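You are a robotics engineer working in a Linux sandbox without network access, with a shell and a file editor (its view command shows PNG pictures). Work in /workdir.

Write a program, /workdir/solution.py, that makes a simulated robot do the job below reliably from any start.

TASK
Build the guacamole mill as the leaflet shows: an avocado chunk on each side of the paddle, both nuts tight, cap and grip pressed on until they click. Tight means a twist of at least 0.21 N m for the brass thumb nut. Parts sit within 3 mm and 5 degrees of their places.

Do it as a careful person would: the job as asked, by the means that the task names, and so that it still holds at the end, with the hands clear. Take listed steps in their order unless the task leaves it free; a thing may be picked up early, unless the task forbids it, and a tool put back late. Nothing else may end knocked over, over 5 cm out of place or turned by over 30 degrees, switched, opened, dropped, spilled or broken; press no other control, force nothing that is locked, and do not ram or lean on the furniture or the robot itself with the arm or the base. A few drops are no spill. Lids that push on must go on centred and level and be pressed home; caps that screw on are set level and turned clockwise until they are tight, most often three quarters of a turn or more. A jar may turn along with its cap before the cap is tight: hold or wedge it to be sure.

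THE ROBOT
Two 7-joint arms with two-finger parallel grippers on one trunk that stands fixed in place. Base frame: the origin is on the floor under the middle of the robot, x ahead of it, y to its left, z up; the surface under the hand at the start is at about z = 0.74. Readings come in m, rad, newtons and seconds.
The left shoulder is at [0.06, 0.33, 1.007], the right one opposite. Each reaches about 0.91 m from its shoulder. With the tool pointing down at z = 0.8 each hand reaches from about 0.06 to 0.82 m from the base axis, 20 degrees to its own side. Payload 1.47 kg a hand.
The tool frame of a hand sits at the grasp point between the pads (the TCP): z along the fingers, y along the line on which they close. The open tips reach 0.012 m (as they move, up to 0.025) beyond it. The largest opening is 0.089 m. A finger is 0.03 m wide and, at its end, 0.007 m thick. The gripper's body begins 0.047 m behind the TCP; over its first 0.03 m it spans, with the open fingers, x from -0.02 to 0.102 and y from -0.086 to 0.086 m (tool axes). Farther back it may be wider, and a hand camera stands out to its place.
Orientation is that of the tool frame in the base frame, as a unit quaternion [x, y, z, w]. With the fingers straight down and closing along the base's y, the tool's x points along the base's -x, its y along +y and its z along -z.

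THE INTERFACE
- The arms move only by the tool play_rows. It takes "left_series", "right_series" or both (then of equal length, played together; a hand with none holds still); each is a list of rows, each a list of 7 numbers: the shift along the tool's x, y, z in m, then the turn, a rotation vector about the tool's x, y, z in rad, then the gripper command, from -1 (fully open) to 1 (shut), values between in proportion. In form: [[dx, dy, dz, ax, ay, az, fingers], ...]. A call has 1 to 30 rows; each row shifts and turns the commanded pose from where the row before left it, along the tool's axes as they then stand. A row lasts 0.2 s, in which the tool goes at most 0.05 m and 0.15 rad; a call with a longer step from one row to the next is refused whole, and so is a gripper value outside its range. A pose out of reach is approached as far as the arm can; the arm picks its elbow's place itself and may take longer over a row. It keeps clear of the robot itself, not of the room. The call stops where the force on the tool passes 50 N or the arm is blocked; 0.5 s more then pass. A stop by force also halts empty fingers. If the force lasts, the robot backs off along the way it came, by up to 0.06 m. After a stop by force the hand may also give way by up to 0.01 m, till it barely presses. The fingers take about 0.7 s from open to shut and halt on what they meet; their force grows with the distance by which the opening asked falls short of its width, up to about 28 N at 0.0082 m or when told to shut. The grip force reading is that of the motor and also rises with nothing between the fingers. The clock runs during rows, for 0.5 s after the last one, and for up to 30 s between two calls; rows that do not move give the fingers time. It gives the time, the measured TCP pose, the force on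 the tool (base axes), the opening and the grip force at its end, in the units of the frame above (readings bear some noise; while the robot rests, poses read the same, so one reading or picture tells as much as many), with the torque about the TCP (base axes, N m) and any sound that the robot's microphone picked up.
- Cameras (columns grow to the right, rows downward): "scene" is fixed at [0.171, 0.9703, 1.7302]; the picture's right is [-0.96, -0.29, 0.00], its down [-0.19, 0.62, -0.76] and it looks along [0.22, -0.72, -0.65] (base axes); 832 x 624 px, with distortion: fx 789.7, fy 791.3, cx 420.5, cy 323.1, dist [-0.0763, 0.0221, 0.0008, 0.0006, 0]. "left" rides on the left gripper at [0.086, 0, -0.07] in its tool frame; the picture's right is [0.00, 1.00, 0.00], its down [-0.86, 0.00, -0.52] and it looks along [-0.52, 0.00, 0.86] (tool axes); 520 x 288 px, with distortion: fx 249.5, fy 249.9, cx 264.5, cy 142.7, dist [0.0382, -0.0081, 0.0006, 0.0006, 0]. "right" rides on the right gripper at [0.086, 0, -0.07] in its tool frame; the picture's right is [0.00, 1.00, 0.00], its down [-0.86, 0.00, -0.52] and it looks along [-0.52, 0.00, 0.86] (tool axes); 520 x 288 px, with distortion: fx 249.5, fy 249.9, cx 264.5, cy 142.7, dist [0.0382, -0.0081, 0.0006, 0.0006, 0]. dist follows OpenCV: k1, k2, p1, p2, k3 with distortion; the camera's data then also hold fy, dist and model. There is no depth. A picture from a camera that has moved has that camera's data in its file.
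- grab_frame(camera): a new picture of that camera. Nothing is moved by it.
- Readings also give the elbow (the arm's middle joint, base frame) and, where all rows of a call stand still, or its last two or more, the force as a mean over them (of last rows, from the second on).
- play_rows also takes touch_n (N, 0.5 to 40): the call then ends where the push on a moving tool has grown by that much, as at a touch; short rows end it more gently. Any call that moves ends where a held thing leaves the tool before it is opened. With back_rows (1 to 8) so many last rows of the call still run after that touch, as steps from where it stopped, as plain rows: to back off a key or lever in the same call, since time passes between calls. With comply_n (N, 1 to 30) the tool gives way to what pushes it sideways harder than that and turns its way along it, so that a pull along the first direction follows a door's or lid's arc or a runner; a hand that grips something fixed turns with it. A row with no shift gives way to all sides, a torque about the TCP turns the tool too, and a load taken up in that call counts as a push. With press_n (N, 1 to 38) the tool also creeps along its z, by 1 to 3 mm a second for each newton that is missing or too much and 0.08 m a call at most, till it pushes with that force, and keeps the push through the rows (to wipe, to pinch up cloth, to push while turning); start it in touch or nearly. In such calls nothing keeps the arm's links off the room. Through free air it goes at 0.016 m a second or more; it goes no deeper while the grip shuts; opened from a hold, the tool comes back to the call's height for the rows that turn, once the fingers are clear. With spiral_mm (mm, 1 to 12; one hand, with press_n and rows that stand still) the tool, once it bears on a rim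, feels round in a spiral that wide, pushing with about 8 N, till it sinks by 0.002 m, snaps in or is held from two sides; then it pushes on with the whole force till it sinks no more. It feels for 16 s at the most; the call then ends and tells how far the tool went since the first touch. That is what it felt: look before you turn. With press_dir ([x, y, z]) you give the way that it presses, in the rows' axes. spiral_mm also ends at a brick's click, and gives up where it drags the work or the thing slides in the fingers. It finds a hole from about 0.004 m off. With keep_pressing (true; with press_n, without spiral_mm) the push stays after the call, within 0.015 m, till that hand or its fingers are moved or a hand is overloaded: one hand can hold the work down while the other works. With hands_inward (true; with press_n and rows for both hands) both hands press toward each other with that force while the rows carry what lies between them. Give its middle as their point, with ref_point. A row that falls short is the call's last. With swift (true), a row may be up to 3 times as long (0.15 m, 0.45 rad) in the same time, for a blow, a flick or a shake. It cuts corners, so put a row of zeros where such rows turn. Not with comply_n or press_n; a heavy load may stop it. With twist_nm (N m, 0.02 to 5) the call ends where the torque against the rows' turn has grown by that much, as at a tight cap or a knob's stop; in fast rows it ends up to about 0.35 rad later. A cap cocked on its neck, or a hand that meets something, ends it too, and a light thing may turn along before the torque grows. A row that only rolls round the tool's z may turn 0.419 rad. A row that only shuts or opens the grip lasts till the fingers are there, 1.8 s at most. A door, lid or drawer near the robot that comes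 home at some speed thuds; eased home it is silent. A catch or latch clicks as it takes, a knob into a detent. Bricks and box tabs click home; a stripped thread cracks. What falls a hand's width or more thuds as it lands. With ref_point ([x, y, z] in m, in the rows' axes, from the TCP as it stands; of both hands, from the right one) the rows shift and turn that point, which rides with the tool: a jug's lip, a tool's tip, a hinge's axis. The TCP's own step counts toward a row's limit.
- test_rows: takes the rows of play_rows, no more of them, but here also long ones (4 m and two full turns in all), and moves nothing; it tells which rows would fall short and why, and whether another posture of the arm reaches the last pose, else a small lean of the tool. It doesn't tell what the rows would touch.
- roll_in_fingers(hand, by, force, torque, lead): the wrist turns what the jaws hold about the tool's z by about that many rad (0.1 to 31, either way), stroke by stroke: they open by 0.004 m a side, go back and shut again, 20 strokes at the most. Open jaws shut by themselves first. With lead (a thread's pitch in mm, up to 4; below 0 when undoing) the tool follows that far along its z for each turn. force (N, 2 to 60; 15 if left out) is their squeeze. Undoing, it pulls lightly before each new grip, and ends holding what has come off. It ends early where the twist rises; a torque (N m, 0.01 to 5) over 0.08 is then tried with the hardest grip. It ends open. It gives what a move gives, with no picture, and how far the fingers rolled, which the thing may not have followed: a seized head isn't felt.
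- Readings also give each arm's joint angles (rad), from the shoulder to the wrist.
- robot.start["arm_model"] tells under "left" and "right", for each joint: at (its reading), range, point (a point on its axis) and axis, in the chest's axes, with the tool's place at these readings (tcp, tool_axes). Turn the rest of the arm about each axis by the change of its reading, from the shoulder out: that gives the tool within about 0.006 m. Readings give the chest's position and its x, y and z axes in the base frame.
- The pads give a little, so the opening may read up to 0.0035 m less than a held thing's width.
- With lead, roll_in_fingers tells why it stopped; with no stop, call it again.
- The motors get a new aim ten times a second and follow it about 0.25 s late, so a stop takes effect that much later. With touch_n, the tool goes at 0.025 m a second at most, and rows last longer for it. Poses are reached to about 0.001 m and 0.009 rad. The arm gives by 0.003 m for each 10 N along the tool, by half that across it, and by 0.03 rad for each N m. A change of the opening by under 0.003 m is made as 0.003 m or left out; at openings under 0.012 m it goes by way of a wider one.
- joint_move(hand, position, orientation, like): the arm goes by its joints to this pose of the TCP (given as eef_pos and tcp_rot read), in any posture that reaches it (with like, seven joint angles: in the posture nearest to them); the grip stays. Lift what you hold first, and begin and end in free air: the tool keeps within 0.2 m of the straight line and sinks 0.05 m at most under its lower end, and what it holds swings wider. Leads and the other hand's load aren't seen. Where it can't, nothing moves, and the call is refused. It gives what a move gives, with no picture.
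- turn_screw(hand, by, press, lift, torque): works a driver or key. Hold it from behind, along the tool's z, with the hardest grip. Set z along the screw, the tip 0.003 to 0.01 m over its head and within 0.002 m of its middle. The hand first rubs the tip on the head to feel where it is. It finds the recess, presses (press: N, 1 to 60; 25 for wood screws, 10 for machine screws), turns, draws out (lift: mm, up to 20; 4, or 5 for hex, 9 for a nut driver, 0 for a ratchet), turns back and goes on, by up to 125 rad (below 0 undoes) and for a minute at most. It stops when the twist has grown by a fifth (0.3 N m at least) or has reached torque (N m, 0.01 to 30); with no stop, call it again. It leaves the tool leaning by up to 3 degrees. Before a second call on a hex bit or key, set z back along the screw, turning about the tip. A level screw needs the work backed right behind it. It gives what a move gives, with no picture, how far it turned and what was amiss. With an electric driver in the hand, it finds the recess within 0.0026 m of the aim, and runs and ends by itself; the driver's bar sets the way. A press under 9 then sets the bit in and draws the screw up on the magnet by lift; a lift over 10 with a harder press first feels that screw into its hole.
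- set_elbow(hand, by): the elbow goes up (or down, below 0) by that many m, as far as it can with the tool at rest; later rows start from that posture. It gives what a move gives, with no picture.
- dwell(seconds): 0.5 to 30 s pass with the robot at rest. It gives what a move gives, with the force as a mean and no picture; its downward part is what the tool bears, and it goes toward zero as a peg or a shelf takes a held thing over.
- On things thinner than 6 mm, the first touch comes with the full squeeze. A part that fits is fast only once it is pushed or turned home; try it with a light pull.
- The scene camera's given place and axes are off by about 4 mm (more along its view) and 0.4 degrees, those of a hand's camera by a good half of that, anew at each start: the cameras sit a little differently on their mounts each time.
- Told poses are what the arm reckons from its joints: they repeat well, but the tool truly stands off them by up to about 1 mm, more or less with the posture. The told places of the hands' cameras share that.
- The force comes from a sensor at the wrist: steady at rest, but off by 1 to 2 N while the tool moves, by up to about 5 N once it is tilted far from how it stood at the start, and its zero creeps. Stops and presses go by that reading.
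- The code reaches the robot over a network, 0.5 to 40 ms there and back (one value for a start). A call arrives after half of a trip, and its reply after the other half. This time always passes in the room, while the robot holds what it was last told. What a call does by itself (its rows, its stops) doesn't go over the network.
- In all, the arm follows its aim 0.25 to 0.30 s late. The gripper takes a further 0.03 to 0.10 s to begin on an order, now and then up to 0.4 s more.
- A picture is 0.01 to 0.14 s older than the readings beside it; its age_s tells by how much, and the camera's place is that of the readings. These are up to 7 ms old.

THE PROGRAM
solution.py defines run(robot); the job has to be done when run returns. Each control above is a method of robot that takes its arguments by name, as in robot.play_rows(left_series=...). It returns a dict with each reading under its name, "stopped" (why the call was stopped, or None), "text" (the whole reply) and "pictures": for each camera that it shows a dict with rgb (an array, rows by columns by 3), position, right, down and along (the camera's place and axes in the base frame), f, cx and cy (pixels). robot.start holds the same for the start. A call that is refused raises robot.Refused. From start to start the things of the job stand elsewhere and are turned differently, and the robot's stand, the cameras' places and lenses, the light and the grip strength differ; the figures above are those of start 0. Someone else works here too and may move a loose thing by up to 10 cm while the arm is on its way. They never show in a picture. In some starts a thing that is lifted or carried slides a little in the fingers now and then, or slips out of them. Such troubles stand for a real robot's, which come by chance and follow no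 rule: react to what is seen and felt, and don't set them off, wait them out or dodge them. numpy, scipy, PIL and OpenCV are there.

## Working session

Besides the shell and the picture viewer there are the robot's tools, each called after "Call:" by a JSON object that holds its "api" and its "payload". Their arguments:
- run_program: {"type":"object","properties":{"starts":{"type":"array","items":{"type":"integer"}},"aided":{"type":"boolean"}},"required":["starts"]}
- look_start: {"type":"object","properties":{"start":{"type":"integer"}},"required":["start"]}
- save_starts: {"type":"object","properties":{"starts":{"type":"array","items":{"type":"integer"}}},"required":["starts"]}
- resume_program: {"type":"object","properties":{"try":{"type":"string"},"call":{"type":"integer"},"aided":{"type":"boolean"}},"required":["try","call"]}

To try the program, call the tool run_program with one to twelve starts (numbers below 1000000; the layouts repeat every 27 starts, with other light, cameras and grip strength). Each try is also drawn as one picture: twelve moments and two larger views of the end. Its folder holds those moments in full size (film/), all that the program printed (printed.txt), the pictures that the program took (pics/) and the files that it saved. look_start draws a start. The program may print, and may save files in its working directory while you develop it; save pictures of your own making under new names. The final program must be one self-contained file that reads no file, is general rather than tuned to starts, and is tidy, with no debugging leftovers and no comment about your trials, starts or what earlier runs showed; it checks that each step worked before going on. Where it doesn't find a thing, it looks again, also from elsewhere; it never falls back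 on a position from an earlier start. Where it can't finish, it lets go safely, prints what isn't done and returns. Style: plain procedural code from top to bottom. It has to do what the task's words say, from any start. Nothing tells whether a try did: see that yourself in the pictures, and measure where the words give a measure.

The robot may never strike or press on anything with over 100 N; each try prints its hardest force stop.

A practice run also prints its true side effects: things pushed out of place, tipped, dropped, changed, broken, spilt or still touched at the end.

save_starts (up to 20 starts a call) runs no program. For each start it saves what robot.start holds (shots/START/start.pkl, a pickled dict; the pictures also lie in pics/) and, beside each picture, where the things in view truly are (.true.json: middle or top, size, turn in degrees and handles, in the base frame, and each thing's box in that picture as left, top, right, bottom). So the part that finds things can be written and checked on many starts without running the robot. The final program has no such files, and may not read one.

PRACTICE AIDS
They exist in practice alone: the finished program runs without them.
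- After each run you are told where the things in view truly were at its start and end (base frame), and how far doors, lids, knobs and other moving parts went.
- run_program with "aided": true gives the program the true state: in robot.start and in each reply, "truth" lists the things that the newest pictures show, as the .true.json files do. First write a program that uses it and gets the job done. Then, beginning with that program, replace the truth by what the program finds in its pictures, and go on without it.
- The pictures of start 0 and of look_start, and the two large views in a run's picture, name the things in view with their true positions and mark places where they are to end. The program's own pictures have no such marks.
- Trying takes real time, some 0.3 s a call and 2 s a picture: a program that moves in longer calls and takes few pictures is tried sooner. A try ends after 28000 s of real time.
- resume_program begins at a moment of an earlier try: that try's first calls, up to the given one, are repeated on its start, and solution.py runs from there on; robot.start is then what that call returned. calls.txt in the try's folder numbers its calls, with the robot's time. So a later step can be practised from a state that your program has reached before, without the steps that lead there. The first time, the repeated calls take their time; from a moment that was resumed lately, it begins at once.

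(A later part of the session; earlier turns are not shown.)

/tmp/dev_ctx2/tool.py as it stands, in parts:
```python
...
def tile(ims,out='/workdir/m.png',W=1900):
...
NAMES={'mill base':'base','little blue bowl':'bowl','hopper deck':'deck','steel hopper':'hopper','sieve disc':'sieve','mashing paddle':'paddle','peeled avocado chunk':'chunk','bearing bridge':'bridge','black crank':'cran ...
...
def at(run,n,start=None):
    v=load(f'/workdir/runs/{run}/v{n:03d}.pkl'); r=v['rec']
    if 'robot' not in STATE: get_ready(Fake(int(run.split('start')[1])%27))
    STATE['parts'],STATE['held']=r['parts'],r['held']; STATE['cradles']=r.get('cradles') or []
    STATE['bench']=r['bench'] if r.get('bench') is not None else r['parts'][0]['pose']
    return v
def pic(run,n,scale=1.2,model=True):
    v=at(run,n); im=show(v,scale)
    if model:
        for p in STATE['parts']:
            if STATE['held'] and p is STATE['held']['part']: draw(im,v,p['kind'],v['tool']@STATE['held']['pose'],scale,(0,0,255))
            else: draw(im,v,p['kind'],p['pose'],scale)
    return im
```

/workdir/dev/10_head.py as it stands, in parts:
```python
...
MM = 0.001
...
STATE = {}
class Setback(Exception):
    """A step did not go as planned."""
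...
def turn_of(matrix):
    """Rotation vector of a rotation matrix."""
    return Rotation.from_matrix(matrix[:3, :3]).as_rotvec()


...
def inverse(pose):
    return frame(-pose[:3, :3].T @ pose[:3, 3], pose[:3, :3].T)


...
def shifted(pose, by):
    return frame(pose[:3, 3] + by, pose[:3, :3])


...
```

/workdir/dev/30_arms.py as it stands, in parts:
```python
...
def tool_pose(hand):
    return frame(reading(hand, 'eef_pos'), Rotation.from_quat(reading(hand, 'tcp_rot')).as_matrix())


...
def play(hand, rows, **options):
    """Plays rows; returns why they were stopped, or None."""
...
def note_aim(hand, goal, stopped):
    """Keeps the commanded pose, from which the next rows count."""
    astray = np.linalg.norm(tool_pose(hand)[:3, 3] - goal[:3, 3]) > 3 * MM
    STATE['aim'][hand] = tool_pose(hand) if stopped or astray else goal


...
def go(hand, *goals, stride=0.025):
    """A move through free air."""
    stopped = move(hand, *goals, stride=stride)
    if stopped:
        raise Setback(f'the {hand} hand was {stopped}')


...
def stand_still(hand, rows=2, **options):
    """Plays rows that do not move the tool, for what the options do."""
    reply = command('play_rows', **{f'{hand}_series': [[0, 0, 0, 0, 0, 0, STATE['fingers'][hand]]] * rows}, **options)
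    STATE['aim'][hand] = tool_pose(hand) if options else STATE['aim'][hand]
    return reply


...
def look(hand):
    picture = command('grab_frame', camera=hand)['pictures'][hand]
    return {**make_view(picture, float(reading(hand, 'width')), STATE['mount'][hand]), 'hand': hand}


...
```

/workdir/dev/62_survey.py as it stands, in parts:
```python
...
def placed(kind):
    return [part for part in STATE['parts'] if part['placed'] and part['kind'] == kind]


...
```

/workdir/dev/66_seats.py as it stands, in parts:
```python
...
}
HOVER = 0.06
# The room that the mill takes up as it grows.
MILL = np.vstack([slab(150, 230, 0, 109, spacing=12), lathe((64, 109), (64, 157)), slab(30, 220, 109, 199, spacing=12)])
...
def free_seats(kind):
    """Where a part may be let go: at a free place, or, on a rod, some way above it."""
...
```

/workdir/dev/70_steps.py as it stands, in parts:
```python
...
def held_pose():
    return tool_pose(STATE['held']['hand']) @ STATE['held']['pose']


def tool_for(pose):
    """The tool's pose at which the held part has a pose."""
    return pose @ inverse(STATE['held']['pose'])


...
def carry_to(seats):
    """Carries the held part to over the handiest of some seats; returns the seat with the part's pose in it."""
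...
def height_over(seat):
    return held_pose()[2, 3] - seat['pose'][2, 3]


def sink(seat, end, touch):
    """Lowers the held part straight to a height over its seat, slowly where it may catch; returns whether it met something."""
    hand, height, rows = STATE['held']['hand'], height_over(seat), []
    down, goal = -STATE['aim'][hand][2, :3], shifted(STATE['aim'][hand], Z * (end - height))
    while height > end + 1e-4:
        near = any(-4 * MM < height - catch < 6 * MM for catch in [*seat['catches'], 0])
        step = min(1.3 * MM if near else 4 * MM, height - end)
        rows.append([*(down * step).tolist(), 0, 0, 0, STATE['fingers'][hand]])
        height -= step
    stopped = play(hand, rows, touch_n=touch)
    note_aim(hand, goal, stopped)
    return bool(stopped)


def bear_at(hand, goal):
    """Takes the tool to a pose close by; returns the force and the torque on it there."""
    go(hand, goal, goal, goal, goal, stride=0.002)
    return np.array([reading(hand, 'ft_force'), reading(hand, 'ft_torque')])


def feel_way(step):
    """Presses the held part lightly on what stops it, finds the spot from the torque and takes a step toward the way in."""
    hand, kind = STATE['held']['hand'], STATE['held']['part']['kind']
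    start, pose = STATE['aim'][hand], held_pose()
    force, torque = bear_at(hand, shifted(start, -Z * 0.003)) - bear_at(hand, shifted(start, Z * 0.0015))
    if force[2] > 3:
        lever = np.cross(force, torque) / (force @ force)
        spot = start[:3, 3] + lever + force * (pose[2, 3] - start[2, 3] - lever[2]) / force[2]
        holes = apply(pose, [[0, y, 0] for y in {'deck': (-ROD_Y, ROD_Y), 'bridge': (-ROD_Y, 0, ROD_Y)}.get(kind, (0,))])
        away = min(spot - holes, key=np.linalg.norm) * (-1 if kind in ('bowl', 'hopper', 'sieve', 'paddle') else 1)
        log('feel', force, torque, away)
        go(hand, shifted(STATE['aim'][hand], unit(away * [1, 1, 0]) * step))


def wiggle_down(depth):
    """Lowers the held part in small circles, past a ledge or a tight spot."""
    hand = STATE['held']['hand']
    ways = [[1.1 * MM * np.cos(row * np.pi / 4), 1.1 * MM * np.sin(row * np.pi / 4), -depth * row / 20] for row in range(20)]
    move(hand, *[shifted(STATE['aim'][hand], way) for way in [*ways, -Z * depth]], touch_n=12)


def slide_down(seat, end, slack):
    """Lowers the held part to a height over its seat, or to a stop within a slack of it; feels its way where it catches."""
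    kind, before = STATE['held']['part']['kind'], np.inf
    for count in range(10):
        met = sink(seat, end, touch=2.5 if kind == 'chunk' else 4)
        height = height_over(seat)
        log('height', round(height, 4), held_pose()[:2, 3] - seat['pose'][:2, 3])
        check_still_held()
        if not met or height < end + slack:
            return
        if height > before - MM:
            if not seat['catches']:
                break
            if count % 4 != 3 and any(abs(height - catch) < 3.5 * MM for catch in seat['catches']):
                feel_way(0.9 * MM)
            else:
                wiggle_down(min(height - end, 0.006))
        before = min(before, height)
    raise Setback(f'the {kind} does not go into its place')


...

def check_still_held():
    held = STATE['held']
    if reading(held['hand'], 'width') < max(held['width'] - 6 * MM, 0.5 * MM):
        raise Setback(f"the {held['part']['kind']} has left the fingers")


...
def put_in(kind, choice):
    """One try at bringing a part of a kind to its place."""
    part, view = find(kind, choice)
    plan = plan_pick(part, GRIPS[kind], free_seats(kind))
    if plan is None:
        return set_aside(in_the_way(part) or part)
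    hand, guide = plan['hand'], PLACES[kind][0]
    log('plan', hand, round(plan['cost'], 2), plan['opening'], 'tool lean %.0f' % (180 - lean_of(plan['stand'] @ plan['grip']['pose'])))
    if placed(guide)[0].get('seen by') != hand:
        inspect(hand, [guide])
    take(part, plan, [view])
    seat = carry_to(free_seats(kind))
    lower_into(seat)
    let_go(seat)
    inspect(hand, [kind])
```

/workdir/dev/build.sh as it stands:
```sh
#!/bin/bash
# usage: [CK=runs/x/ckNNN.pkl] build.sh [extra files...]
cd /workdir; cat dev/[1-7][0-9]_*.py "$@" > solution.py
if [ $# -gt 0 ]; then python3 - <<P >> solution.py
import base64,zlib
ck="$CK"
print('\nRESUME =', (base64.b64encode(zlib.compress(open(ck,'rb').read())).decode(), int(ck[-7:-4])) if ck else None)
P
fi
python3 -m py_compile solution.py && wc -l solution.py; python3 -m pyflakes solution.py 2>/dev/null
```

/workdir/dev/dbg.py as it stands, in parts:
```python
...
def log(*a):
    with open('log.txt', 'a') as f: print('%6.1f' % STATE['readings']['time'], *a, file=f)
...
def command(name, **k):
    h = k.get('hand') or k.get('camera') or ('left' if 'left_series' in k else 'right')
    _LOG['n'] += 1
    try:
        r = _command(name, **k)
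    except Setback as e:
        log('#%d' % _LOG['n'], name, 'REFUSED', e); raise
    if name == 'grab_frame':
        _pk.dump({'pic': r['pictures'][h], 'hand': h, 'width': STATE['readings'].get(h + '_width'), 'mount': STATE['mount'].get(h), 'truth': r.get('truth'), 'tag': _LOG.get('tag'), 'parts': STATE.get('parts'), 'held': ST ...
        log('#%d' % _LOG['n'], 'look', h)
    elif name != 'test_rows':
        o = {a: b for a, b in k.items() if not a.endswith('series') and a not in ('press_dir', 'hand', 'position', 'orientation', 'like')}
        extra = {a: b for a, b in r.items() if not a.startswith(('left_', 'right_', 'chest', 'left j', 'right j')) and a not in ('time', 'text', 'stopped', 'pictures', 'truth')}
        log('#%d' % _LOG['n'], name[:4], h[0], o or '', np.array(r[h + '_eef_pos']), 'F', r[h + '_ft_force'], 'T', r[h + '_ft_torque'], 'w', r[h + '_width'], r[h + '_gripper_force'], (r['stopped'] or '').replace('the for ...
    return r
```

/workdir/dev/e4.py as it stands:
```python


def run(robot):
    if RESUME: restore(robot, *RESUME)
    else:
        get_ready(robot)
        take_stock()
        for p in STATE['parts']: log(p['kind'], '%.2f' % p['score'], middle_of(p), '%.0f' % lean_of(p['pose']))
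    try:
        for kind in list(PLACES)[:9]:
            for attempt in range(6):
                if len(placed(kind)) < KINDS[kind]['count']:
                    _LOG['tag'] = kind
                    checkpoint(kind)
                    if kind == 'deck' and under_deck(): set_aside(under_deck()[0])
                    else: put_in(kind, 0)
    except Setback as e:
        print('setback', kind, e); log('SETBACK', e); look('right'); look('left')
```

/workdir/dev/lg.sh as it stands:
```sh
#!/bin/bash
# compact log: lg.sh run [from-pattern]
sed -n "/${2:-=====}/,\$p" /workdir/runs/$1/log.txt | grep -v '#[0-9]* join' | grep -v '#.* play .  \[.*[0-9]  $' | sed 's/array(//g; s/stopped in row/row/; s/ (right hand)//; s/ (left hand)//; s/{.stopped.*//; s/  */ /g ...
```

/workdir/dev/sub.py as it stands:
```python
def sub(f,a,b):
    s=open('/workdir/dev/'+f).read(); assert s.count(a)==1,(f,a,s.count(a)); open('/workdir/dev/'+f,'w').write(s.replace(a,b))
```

```bash
cd /workdir && W=200 dev/lg.sh 019_start6 | sed -n '1,/hover nut/p' | tail -42; cat > /tmp/a.py <<'E'
exec(open('/workdir/dev/tool.py').read())
ims=[]
for n in (445,448,450,452,454):
    v=at('019_start6',n)
    print(n,[(t['name'][-7:],t['centre'],t['tilt'],t['yaw']) for t in v['rec']['truth'] or [] if NAMES.get(t['name']) in ('nut','bridge')], v['tool'][:3,3], v['opening'])
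    if n!=452: ims.append(pic('019_start6',n,1.8,model=False))
tile(ims)
E
python3 /tmp/a.py
```

```text
 595.6 ===== bridge checkpoint 388
 599.5 #390 look right
 599.5 close look bridge [(0.91, [ 0.6697, -0.5577, 0.747 ]), 0)]
 599.5 plan right 0.96 0.052 tool lean 0
 604.4 #393 look right
 604.4 hover bridge 0.87 [-0. 0.0002 0.0001] 0
 607.4 #395 play r {'touch_n': 4} [ 0.6699 -0.5578 0.787 ] F [0.4, 0.0, -0.2] T [0.0, 0.06, -0.01] w 0.0524 0.0 
 609.3 #396 play r {'touch_n': 4} [ 0.6698 -0.5574 0.7668] F [0.4, 0.0, -0.2] T [0.0, 0.06, -0.01] w 0.0524 0.0 
 610.5 #398 look right
 610.5 in hand 0.47 [ 0.0001 -0. 0.0001] [-0.007 -0.2372 0.0523]
 618.9 #404 look right
 618.9 in hand 0.61 [-0.0002 -0. -0.0002] [-0.0073 0.4458 -0.0013]
 618.9 in hand 0.62 [-0.0013 0. 0.0002] [-0.0253 0.4009 -0.0049]
 620.1 over [0. 0.0005 0.0633] [ 0.3542 0.0099 -0.1442]
 624.8 #406 play r {'touch_n': 4} [ 0.459 -0.153 0.9827] F [0.3, 0.1, 3.1] T [0.03, 0.04, 0.0] w 0.0299 27.7 
 624.8 height 0.0348 [0.0009 0.0007]
 627.1 #408 play r {'touch_n': 4} [ 0.4603 -0.1526 0.9827] F [0.3, 0.1, 0.4] T [0.01, 0.05, -0.01] w 0.0299 27.2 row 4: TOUCH 
 627.1 height 0.0348 [0.0021 0.001 ]
 628.4 #409 play r {'touch_n': 4} [ 0.4601 -0.153 0.9826] F [0.3, 0.2, 0.5] T [-0.02, 0.04, -0.01] w 0.0299 27.8 row 4: TOUCH 
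 628.4 height 0.0347 [0.0019 0.0006]
 631.8 feel [-0.1 0.3 5.2] [ 0.03 -0.02 0. ] [0.0044 0.004 0. ]
 633.7 #413 play r {'touch_n': 4} [ 0.4606 -0.1525 0.9827] F [0.2, 0.1, 0.1] T [0.0, 0.05, 0.0] w 0.0299 27.6 row 3: TOUCH 
 633.7 height 0.0348 [0.0024 0.0012]
 637.0 feel [-0.1 0. 5.4] [0. 0.05 0. ] [-0.0087 -0.0003 0. ]
 639.3 #417 play r {'touch_n': 4} [ 0.4603 -0.1523 0.9828] F [0.3, 0.1, 0.2] T [-0.01, 0.06, -0.01] w 0.0299 27.1 row 5: TOUCH 
 639.3 height 0.0349 [0.0021 0.0014]
 644.0 #418 play r {'touch_n': 12} [ 0.4609 -0.1518 0.9825] F [0.0, 0.0, 9.3] T [0.0, 0.12, 0.0] w 0.0299 27.5 
 645.4 #419 play r {'touch_n': 4} [ 0.4608 -0.1521 0.9826] F [0.2, 0.0, 0.6] T [0.0, 0.05, -0.01] w 0.0299 27.6 row 4: TOUCH 
 645.4 height 0.0347 [0.0026 0.0016]
 648.7 feel [-0.3 -0.1 5.6] [0.02 0.02 0.01] [-0.0021 0.0039 0. ]
 652.7 #423 play r {'touch_n': 4} [ 0.4598 -0.1522 0.9608] F [0.0, 0.1, -0.9] T [-0.02, 0.05, 0.02] w 0.0299 28.1 row 13: TOUCH 
 652.7 height 0.0129 [0.0018 0.0014]
 655.1 #424 play r {'touch_n': 4} [ 0.4595 -0.1518 0.9478] F [0.3, 0.1, 0.2] T [-0.03, 0.05, 0.0] w 0.0299 27.5 row 8: TOUCH 
 655.1 height -0.0001 [0.0014 0.0016]
 661.8 #429 look right
 661.8 measure bridge 0.78 [ 0.4596 -0.1522 0.921 ] [ 0.0001 -0.0004 0.0001] -0.8
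 661.8 ===== nut checkpoint 429
 665.7 #431 look right
 665.7 close look nut [(0.84, [ 0.3256, -0.4404, 0.7587]), 0), (0.71, [ 0.4448, -0.5834, 0.759 ]), 0)]
 671.2 #434 look right
 671.2 hover nut 0.77 [-0.0001 -0. -0.0001] 0
445 [(' bridge', [0.459, -0.152, 0.928], 0, 89.0), ('umb nut', [0.461, -0.062, 0.977], 0, -4.0)] [ 0.4615 -0.0617  0.9961] 0.0297
448 [(' bridge', [0.459, -0.152, 0.928], 0, 89.0), ('umb nut', [0.46, -0.061, 0.957], 0, -4.0)] [ 0.4607 -0.0612  0.9764] 0.0297
450 [(' bridge', [0.46, -0.152, 0.928], 0, 89.0), ('umb nut', [0.46, -0.061, 0.949], 0, -6.0)] [ 0.4602 -0.0603  0.9749] 0.0449
452 [(' bridge', [0.46, -0.152, 0.928], 0, 89.0), ('umb nut', [0.46, -0.061, 0.948], 0, -5.0)] [ 0.46   -0.0611  0.9741] 0.0449
454 [(' bridge', [0.46, -0.152, 0.928], 0, 89.0), ('umb nut', [0.46, -0.061, 0.946], 0, -5.0)] [ 0.4599 -0.0603  0.9731] 0.0449
```

View /workdir/m.png

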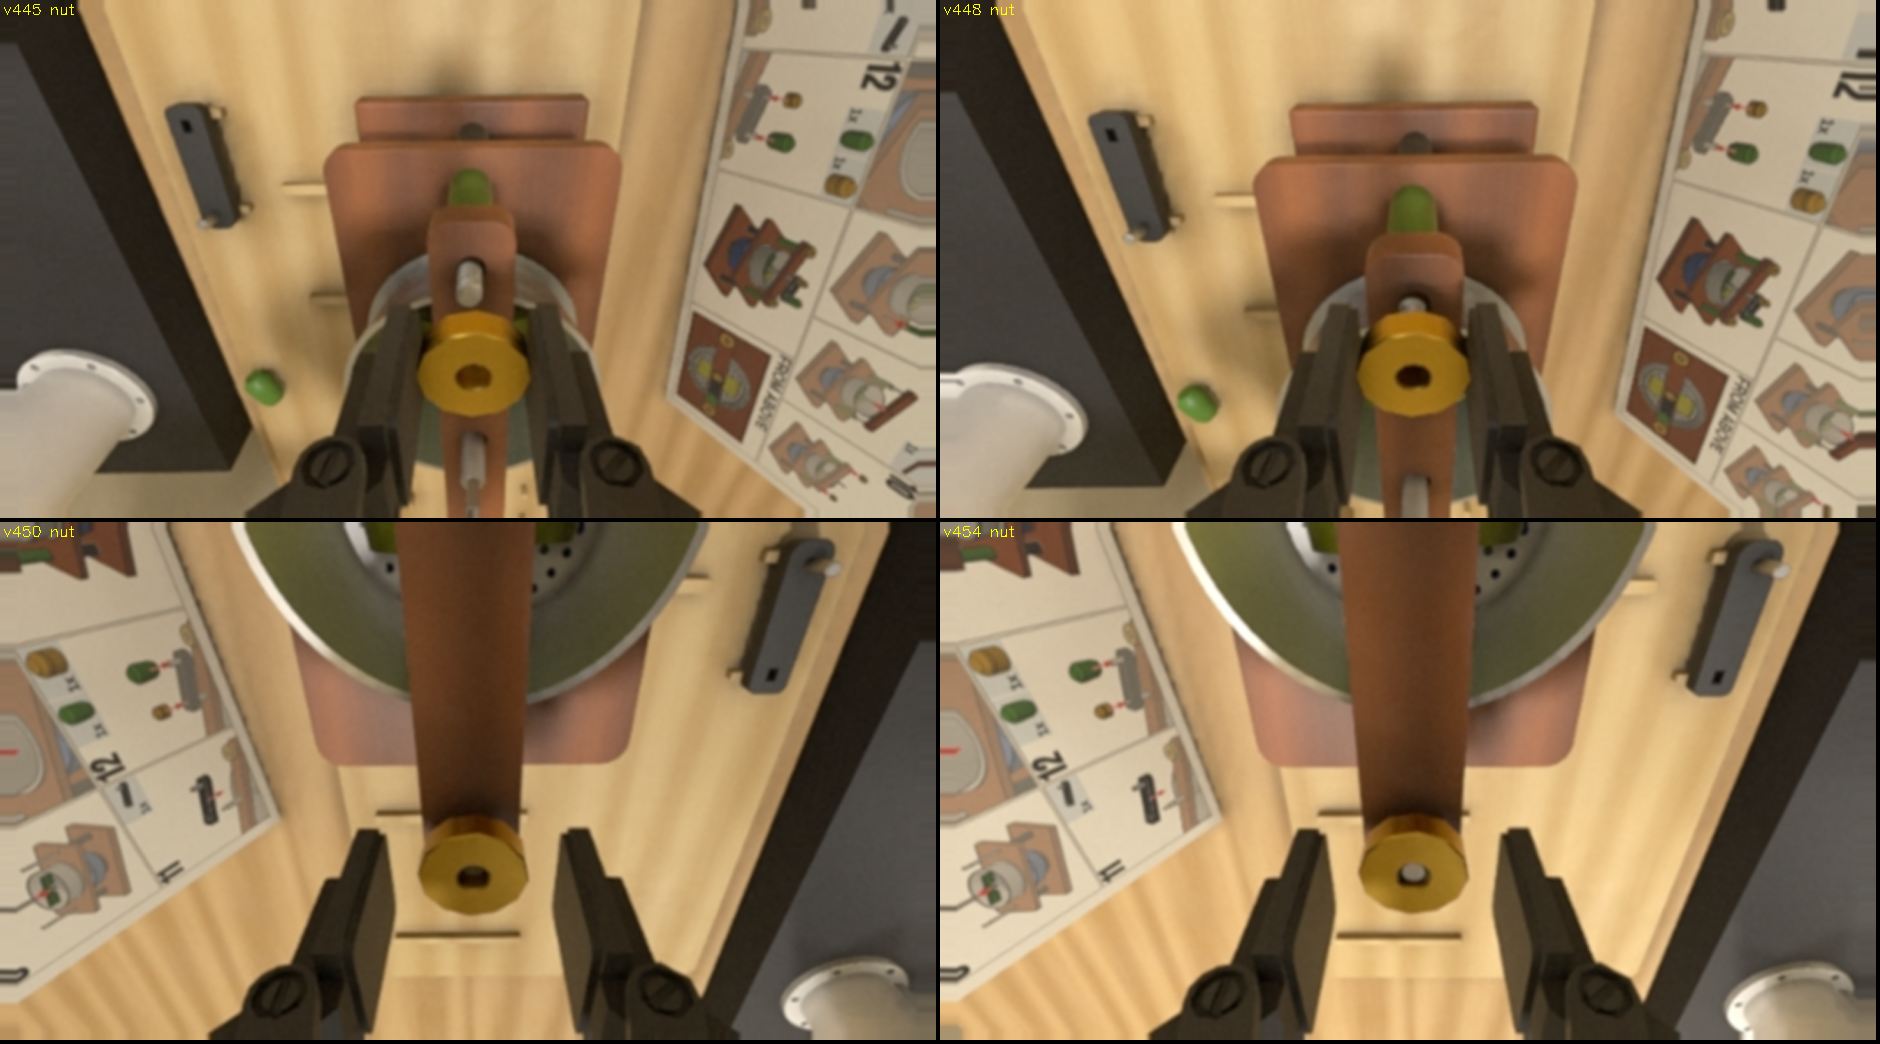

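```bash
cd /workdir && python3 - <<'E'
exec(open('dev/sub.py').read())
s=open('dev/70_steps.py').read()
a=s.index('def bear_at('); b=s.index('def feel_way')
s=s[:a]+'''def bear_at(hand, goal):
    """Takes the tool to a pose close by; returns the mean force and torque on it there."""
    go(hand, goal, stride=0.0015)
    replies = [command('dwell', seconds=0.5) for _ in range(4)]
    return np.mean([[reply[f'{hand}_ft_force'], reply[f'{hand}_ft_torque']] for reply in replies], 0)


'''+s[b:]
a=s.index('def slide_down('); b=s.index('def check_still_held')
s=s[:a]+'''def slide_down(seat, end, enough):
    """Lowers the held part toward a height over its seat till it is low enough; feels its way where it catches."""
    kind, before = STATE['held']['part']['kind'], np.inf
    for count in range(10):
        sink(seat, end, touch=2.5 if kind == 'chunk' else 4)
        height = height_over(seat)
        log('height', round(height, 4), held_pose()[:2, 3] - seat['pose'][:2, 3])
        check_still_held()
        if height < enough:
            return
        if height > before - MM:
            if not seat['catches']:
                break
            if count % 4 != 3 and any(abs(height - catch) < 3.5 * MM for catch in seat['catches']):
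                feel_way(0.9 * MM)
            else:
                wiggle_down(min(height - end, 0.006))
        before = min(before, height)
    raise Setback(f'the {kind} does not go into its place')


def line_up(seat, height):
    """Lowers the held part to a height over its seat in short steps, and takes up what the arm strays from its aim."""
    hand = STATE['held']['hand']
    for rest in (0.004, 0.002, 0):
        go(hand, shifted(seat['pose'], Z * (height + rest)) @ inverse(held_pose()) @ STATE['aim'][hand], stride=0.002)
        log('line', held_pose()[:3, 3] - seat['pose'][:3, 3], np.degrees(turn_of(held_pose() @ inverse(seat['pose']))))


def lower_into(seat):
    """Lowers the held part into its seat. The bridge goes onto the paddle's shaft first, and with it to the rods."""
    hand, kind = STATE['held']['hand'], STATE['held']['part']['kind']
    top = max([0.002, *seat['catches']])
    go(hand, *[tool_for(shifted(seat['pose'], Z * (top + height))) for height in (0.016, 0.01)], stride=0.004)
    if 'place' not in seat:
        return slide_down(seat, 0 if seat['short'] else -2.5 * MM, 2.5 * MM)
    line_up(seat, top + 3 * MM)
    if kind == 'bridge':
        slide_down(seat, 0.043, 0.045)
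        line_up(seat, 0.037)
        slide_down(seat, 0.0315, 0.033)
        go(hand, shifted(STATE['aim'][hand], (placed('deck')[0]['pose'] - seat['pose'])[:3, 3] * [1, 1, 0]), stride=0.001)
    slide_down(seat, 0 if seat['short'] else -2.5 * MM, FREE_TRAVEL_ENDS.get(kind, 2) * MM)


def screw_down(seat):
    """Turns the held nut down its thread till it is tight."""
    hand = STATE['held']['hand']
    for _ in range(5):
        turns = height_over(seat) / THREAD
        reply = command('roll_in_fingers', hand=hand, by=float(np.clip(turns, 1.5, 4.9) * 2 * np.pi), force=20, torque=TIGHT,
                        lead=THREAD / MM if turns > 0.5 else 0.01)
        log(reply['text'].split('chest axes')[1], height_over(seat)); look(hand)
        STATE['aim'][hand] = tool_pose(hand)
        if reply['fingers rolled'] < np.clip(turns, 1.5, 4.9) * 2 * np.pi - 0.1:
            return


def press_home(seat):
    """Presses the held part down till it clicks."""
    hand = STATE['held']['hand']
    look(hand)
    for force in (12, 20, 30):
        reply = stand_still(hand, 3, press_n=force, press_dir=(-tool_pose(hand)[2, :3]).tolist())
        log(reply['text'].split('chest axes')[1], height_over(seat)); look(hand)
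        if 'click' in reply['text']:
            return


'''+s[b:]
open('dev/70_steps.py','w').write(s)
sub('70_steps.py',"bear_at(hand, shifted(start, -Z * 0.003))","bear_at(hand, shifted(start, -Z * 0.005))")
sub('70_steps.py',"""    seat = carry_to(free_seats(kind))
    lower_into(seat)
""","""    seat = carry_to(free_seats(kind))
    lower_into(seat)
    if kind == 'nut':
        screw_down(seat)
    elif kind in ('cap', 'grip'):
        press_home(seat)
""")
sub('70_steps.py',"""    stopped = play(hand, rows, touch_n=touch)
    note_aim(hand, goal, stopped)
    return bool(stopped)
""","""    note_aim(hand, goal, play(hand, rows, touch_n=touch))
""")
sub('70_steps.py',"slowly where it may catch; returns whether it met something.","slowly where it may catch, and stops at a touch.")
sub('66_seats.py',"HOVER = 0.06\n","""# The heights over their places below which nuts must be turned, and cap and grip be pressed (mm).
FREE_TRAVEL_ENDS = {'nut': 11, 'cap': 7, 'grip': 16}
THREAD, TIGHT = 1.25 * MM, 0.3
HOVER = 0.06
""")
sub('dbg.py',"elif name != 'test_rows':","elif name != 'dwell':")
E
sed -i 's/list(PLACES)\[:9\]/PLACES/' dev/e4.py
CK=runs/019_start6/ck429.pkl dev/build.sh dev/dbg.py dev/e4.py
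```

```text
1609 solution.py
```

Call:
{"api": "resume_program", "payload": {"try": "019_start6", "call": 429, "aided": true}}

```text
start 6: the program ran to its end; ended at 910 s after 101 calls; force stops 0; side effects: none; picture: runs/020_start6/film.png
truly, at the start (base frame, m): mill base middle [0.459, -0.153, 0.852], turned -91.0 degrees; little blue bowl middle [0.481, -0.373, 0.78], turned -91.0 degrees; long spacer middle [0.578, -0.222, 0.777], turned -138.0 degrees; short spacer middle [0.38, -0.57, 0.782], turned 115.0 degrees; long spacer middle [0.511, -0.498, 0.789], turned 63.0 degrees; short spacer middle [0.323, -0.511, 0.782], turned -170.0 degrees; hopper deck middle [0.482, 0.137, 0.767], turned -91.0 degrees; steel hopper middle [0.305, 0.263, 0.785], turned 130.0 degrees; sieve disc middle [0.256, 0.058, 0.761], turned 97.0 degrees; mashing paddle middle [0.37, -0.497, 0.816], turned -91.0 degrees; peeled avocado chunk middle [0.363, -0.352, 0.766], turned -91.0 degrees; peeled avocado chunk middle [0.293, -0.351, 0.766], turned -91.0 degrees; bearing bridge middle [0.339, -0.151, 0.768], turned -91.0 degrees; black crank middle [0.275, -0.082, 0.777], turned -91.0 degrees; brass thumb nut middle [0.325, -0.44, 0.759], turned -111.0 degrees; brass thumb nut middle [0.444, -0.582, 0.759], turned -123.0 degrees
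truly, at the end (base frame, m): mill base middle [0.459, -0.153, 0.852], turned -90.0 degrees; little blue bowl middle [0.458, -0.152, 0.802], turned 12.0 degrees; short spacer middle [0.46, -0.06, 0.891], turned 170.0 degrees; long spacer middle [0.46, -0.062, 0.811], turned 106.0 degrees; short spacer middle [0.458, -0.245, 0.891], turned -103.0 degrees; hopper deck middle [0.46, -0.153, 0.855], turned -91.0 degrees; steel hopper middle [0.459, -0.153, 0.876], turned 115.0 degrees; sieve disc middle [0.458, -0.152, 0.856], turned 111.0 degrees; mashing paddle middle [0.459, -0.152, 0.914], turned -91.0 degrees; peeled avocado chunk middle [0.432, -0.155, 0.864], turned 90.0 degrees; bearing bridge middle [0.46, -0.152, 0.928], turned 90.0 degrees; black crank middle [0.275, -0.082, 0.777], turned -91.0 degrees; brass thumb nut middle [0.46, -0.061, 0.945], turned -16.0 degrees; brass thumb nut middle [0.459, -0.245, 0.946], turned -26.0 degrees; brass shaft cap middle [0.612, -0.437, 0.749], turned 38.0 degrees; green crank grip middle [0.256, -0.299, 0.764], turned 8.0 degrees
truly, parts that move: brown carton right bottom flap turns from 90 (shut) to 0 (open) degrees: -0 at the start, -0 to -0 on the way, -0 at the end
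setback crank there is no way to move the crank aside
```

```bash
cd /workdir; ls; ls dev runs; wc -l dev/*.py; W=400 dev/lg.sh 020_start6 | tail -80
```

```text
__pycache__
dev
dump.py
dump2.py
m.png
m2.png
pics
runs
shots
solution.py
start0
dev:
10_head.py
20_camera.py
30_arms.py
40_parts.py
50_seeing.py
60_routes.py
62_survey.py
64_grips.py
66_seats.py
70_steps.py
bench.py
build.sh
dbg.py
e1.py
e2.py
e3.py
e4.py
e5.py
fingers.py
geo.py
kin.py
lg.sh
lib0.py
lib1.py
mont.py
plantest.py
sub.py
t1.py
t2.py
tool.py

runs:
003_start3
004_start4
005_start4
006_start4
007_start3
008_start0
008_start1
008_start11
008_start12
008_start14
008_start2
008_start5
008_start7
009_start1
009_start12
009_start18
009_start9
010_start1
010_start12
011_start27
011_start28
011_start30
011_start31
011_start32
011_start38
011_start41
011_start45
012_start1
012_start10
012_start21
012_start6
013_start1
013_start10
013_start19
013_start6
014_start6
015_start6
016_start6
017_start6
018_start6
019_start6
020_start6
    98 dev/10_head.py
   123 dev/20_camera.py
   144 dev/30_arms.py
   110 dev/40_parts.py
   288 dev/50_seeing.py
   146 dev/60_routes.py
   102 dev/62_survey.py
   104 dev/64_grips.py
   123 dev/66_seats.py
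   320 dev/70_steps.py
    29 dev/bench.py
    31 dev/dbg.py
    15 dev/e1.py
    52 dev/e2.py
    16 dev/e3.py
    18 dev/e4.py
    25 dev/e5.py
    80 dev/fingers.py
    16 dev/geo.py
    40 dev/kin.py
    43 dev/lib0.py
    27 dev/lib1.py
    11 dev/mont.py
    39 dev/plantest.py
     2 dev/sub.py
    29 dev/t1.py
    21 dev/t2.py
   124 dev/tool.py
  2176 total
 661.8 ===== nut checkpoint 429
 665.7 #431 look right
 665.7 close look nut [(0.83, [ 0.3255, -0.4406, 0.759 ]), 0), (0.69, [ 0.4408, -0.5795, 0.7666]), 90)]
 665.7 plan right 2.03 0.051000000000000004 tool lean 0
 671.6 #434 look right
 671.6 hover nut 0.85 [ 0.0005 -0.0002 -0.0001] 0
 674.6 #436 play r {'touch_n': 4} [ 0.3259 -0.4408 0.7987] F [0.4, -0.1, -0.3] T [0.01, 0.07, 0.0] w 0.0504 0.0 
 676.6 #437 play r {'touch_n': 4} [ 0.3263 -0.4407 0.7789] F [0.2, 0.1, -0.3] T [-0.02, 0.04, 0.01] w 0.0504 0.0 
 678.1 #439 look right
 678.1 in hand 0.64 [-0.0003 0.0001 -0. ] [ 0.0196 0.0468 -0.0019]
 687.1 #445 look right
 687.1 in hand 0.55 [0. 0. 0.] [ 0.0286 -0.2231 0.0073]
 687.1 in hand 0.56 [ 0.0003 0. -0.0001] [ 0.0188 -0.8619 0.0272]
 690.1 line [-0. 0.0003 0.023 ] [0.0665 0.0336 0.0183]
 691.0 line [0.0001 0.0003 0.0216] [-0.2589 -0.1261 0.0182]
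 692.0 line [ 0.0002 -0.0006 0.0183] [ 0.2282 0.0325 -0.0622]
 693.7 #450 play r {'touch_n': 4} [ 0.4607 -0.0606 0.9767] F [-0.6, 0.2, -0.3] T [0.0, 0.07, -0.01] w 0.0293 28.0 row 6: TOUCH 
 693.7 height 0.0147 [-0.0002 -0.0001]
 695.0 #451 play r {'touch_n': 4} [ 0.4606 -0.0605 0.9764] F [-0.3, 0.3, -0.5] T [-0.04, 0.07, 0.0] w 0.0293 27.8 row 4: TOUCH 
 695.0 height 0.0144 [-0.0002 0. ]
 707.1 #462 play r {'touch_n': 4} [ 0.4612 -0.0603 0.9771] F [-0.3, 0.3, -0.4] T [-0.04, 0.06, -0.01] w 0.0293 28.1 row 3: TOUCH 
 707.1 height 0.0151 [0.0004 0.0002]
 717.5 feel [-2.775 -0. 4.775] [-0.025 0.09 -0.0075] [-0.0032 -0.005 0. ]
 719.5 #474 play r {'touch_n': 4} [ 0.4602 -0.0603 0.969 ] F [-0.2, 3.2, -0.4] T [0.03, 0.04, -0.01] w 0.0293 28.1 row 4: TOUCH 
 719.5 height 0.007 [-0.0007 0.0003]
 782.5 #475 roll r {'by': 30.787608005179976, 'force': 20, 'torque': 0.3, 'lead': 1.25} [ 0.4598 -0.061 0.965 ] F [0.1, 0.2, -0.3] T [-0.04, 0.02, -0.01] w 0.044 0.1 {'fingers rolled': 19.373, 'strokes': 7}
 782.5 : [[1.0, 0.0, 0.0], [0.0, 1.0, 0.0], [0.0, 0.0, 1.0]]
fingers rolled: 19.373
strokes: 7 0.002948422662730543
 782.5 #476 look right
 788.8 #481 look right
 788.8 measure bridge 0.72 [ 0.4597 -0.1526 0.921 ] [ 0.0001 -0.0005 -0. ] -0.7
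 788.8 measure nut 0.07 [ 0.459 -0.058 0.935] [-0.001 0.0034 0. ] 89.3
 788.8 ===== nut checkpoint 481
 790.9 #483 look right
 790.9 close look nut [(0.76, [ 0.4438, -0.5818, 0.759 ]), 0)]
 790.9 plan right 2.68 0.051000000000000004 tool lean 0
 795.7 #486 look right
 795.7 hover nut 0.69 [ 0.0001 -0.0001 -0.0002] 0
 798.6 #488 play r {'touch_n': 4} [ 0.4443 -0.5818 0.7989] F [0.2, 0.1, -0.1] T [-0.02, 0.03, 0.0] w 0.0513 0.0 
 800.6 #489 play r {'touch_n': 4} [ 0.4436 -0.5819 0.7785] F [0.2, 0.1, -0.3] T [-0.03, 0.02, 0.0] w 0.0513 0.0 
 801.8 #491 look right
 801.8 in hand 0.59 [-0.0009 0.0001 -0.0001] [-0.004 0.0764 -0.0047]
 808.2 #496 look right
 808.2 in hand 0.59 [ 0. 0. -0.] [-0.005 0.0458 -0.0033]
 808.2 in hand 0.67 [0.0016 0. 0.0001] [-0.0105 8.0379 -0.0154]
 810.9 #500 look right
 810.9 in hand 0.74 [ 0.0001 -0.0001 0.0002] [-0.0319 1.372 0.0039]
 810.9 in hand 0.72 [ 0.0008 -0.0001 -0.0005] [-0.0435 3.5845 0.0254]
 813.0 line [ 0.0002 -0.0003 0.0233] [ 0.3508 0.1368 -0.101 ]
 814.0 line [0.0001 0.0004 0.0207] [-0.0611 -0.096 -0.0004]
 814.9 line [ 0.0004 -0.0001 0.0194] [-0.0611 -0.096 -0.0004]
 816.7 #505 play r {'touch_n': 4} [ 0.4586 -0.2399 0.9758] F [-0.2, 0.0, -0.3] T [-0.05, 0.07, -0.02] w 0.0297 28.0 row 6: TOUCH 
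 816.7 height 0.0149 [ 0. -0.0001]
 818.0 #506 play r {'touch_n': 4} [ 0.4584 -0.24 0.9756] F [-0.1, -0.2, -0.4] T [-0.05, 0.04, -0.02] w 0.0297 28.7 row 4: TOUCH 
 818.0 height 0.0147 [-0.0001 -0.0002]
 830.8 #517 play r {'touch_n': 4} [ 0.4584 -0.2409 0.9702] F [-0.1, -0.4, -0.1] T [-0.04, 0.05, -0.01] w 0.0297 28.0 row 6: TOUCH 
 830.8 height 0.0093 [-0.0002 -0.0011]
 896.1 #518 roll r {'by': 30.787608005179976, 'force': 20, 'torque': 0.3, 'lead': 1.25} [ 0.459 -0.2422 0.965 ] F [0.2, -0.1, -0.5] T [-0.01, 0.03, -0.01] w 0.0444 0.1 {'fingers rolled': 19.548, 'strokes': 7}
 896.1 : [[1.0, 0.0, 0.0], [0.0, 1.0, 0.0], [0.0, 0.0, 1.0]]
fingers rolled: 19.548
strokes: 7 0.004033399551159111
 896.1 #519 look right
 902.3 #524 look right
 902.3 measure bridge 0.7 [ 0.4596 -0.1517 0.921 ] [-0.0002 0.0009 -0. ] -0.5
 902.3 measure nut 0.12 [ 0.4587 -0.0588 0.935 ] [-0.0007 0.0017 0. ] 89.5
 902.3 measure nut 0.63 [ 0.4587 -0.2469 0.935 ] [-0.0008 -0.0014 0. ] 89.5
 902.3 ===== crank checkpoint 524
 905.9 #526 look right
 905.9 close look crank [(0.89, [ 0.2744, -0.0814, 0.7581]), 0)]
 908.6 #528 look right
 908.6 close look crank [(0.89, [ 0.2742, -0.0812, 0.7582]), 0)]
 908.6 SETBACK there is no way to move the crank aside
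 908.6 #529 look right
 908.6 #530 look left
```

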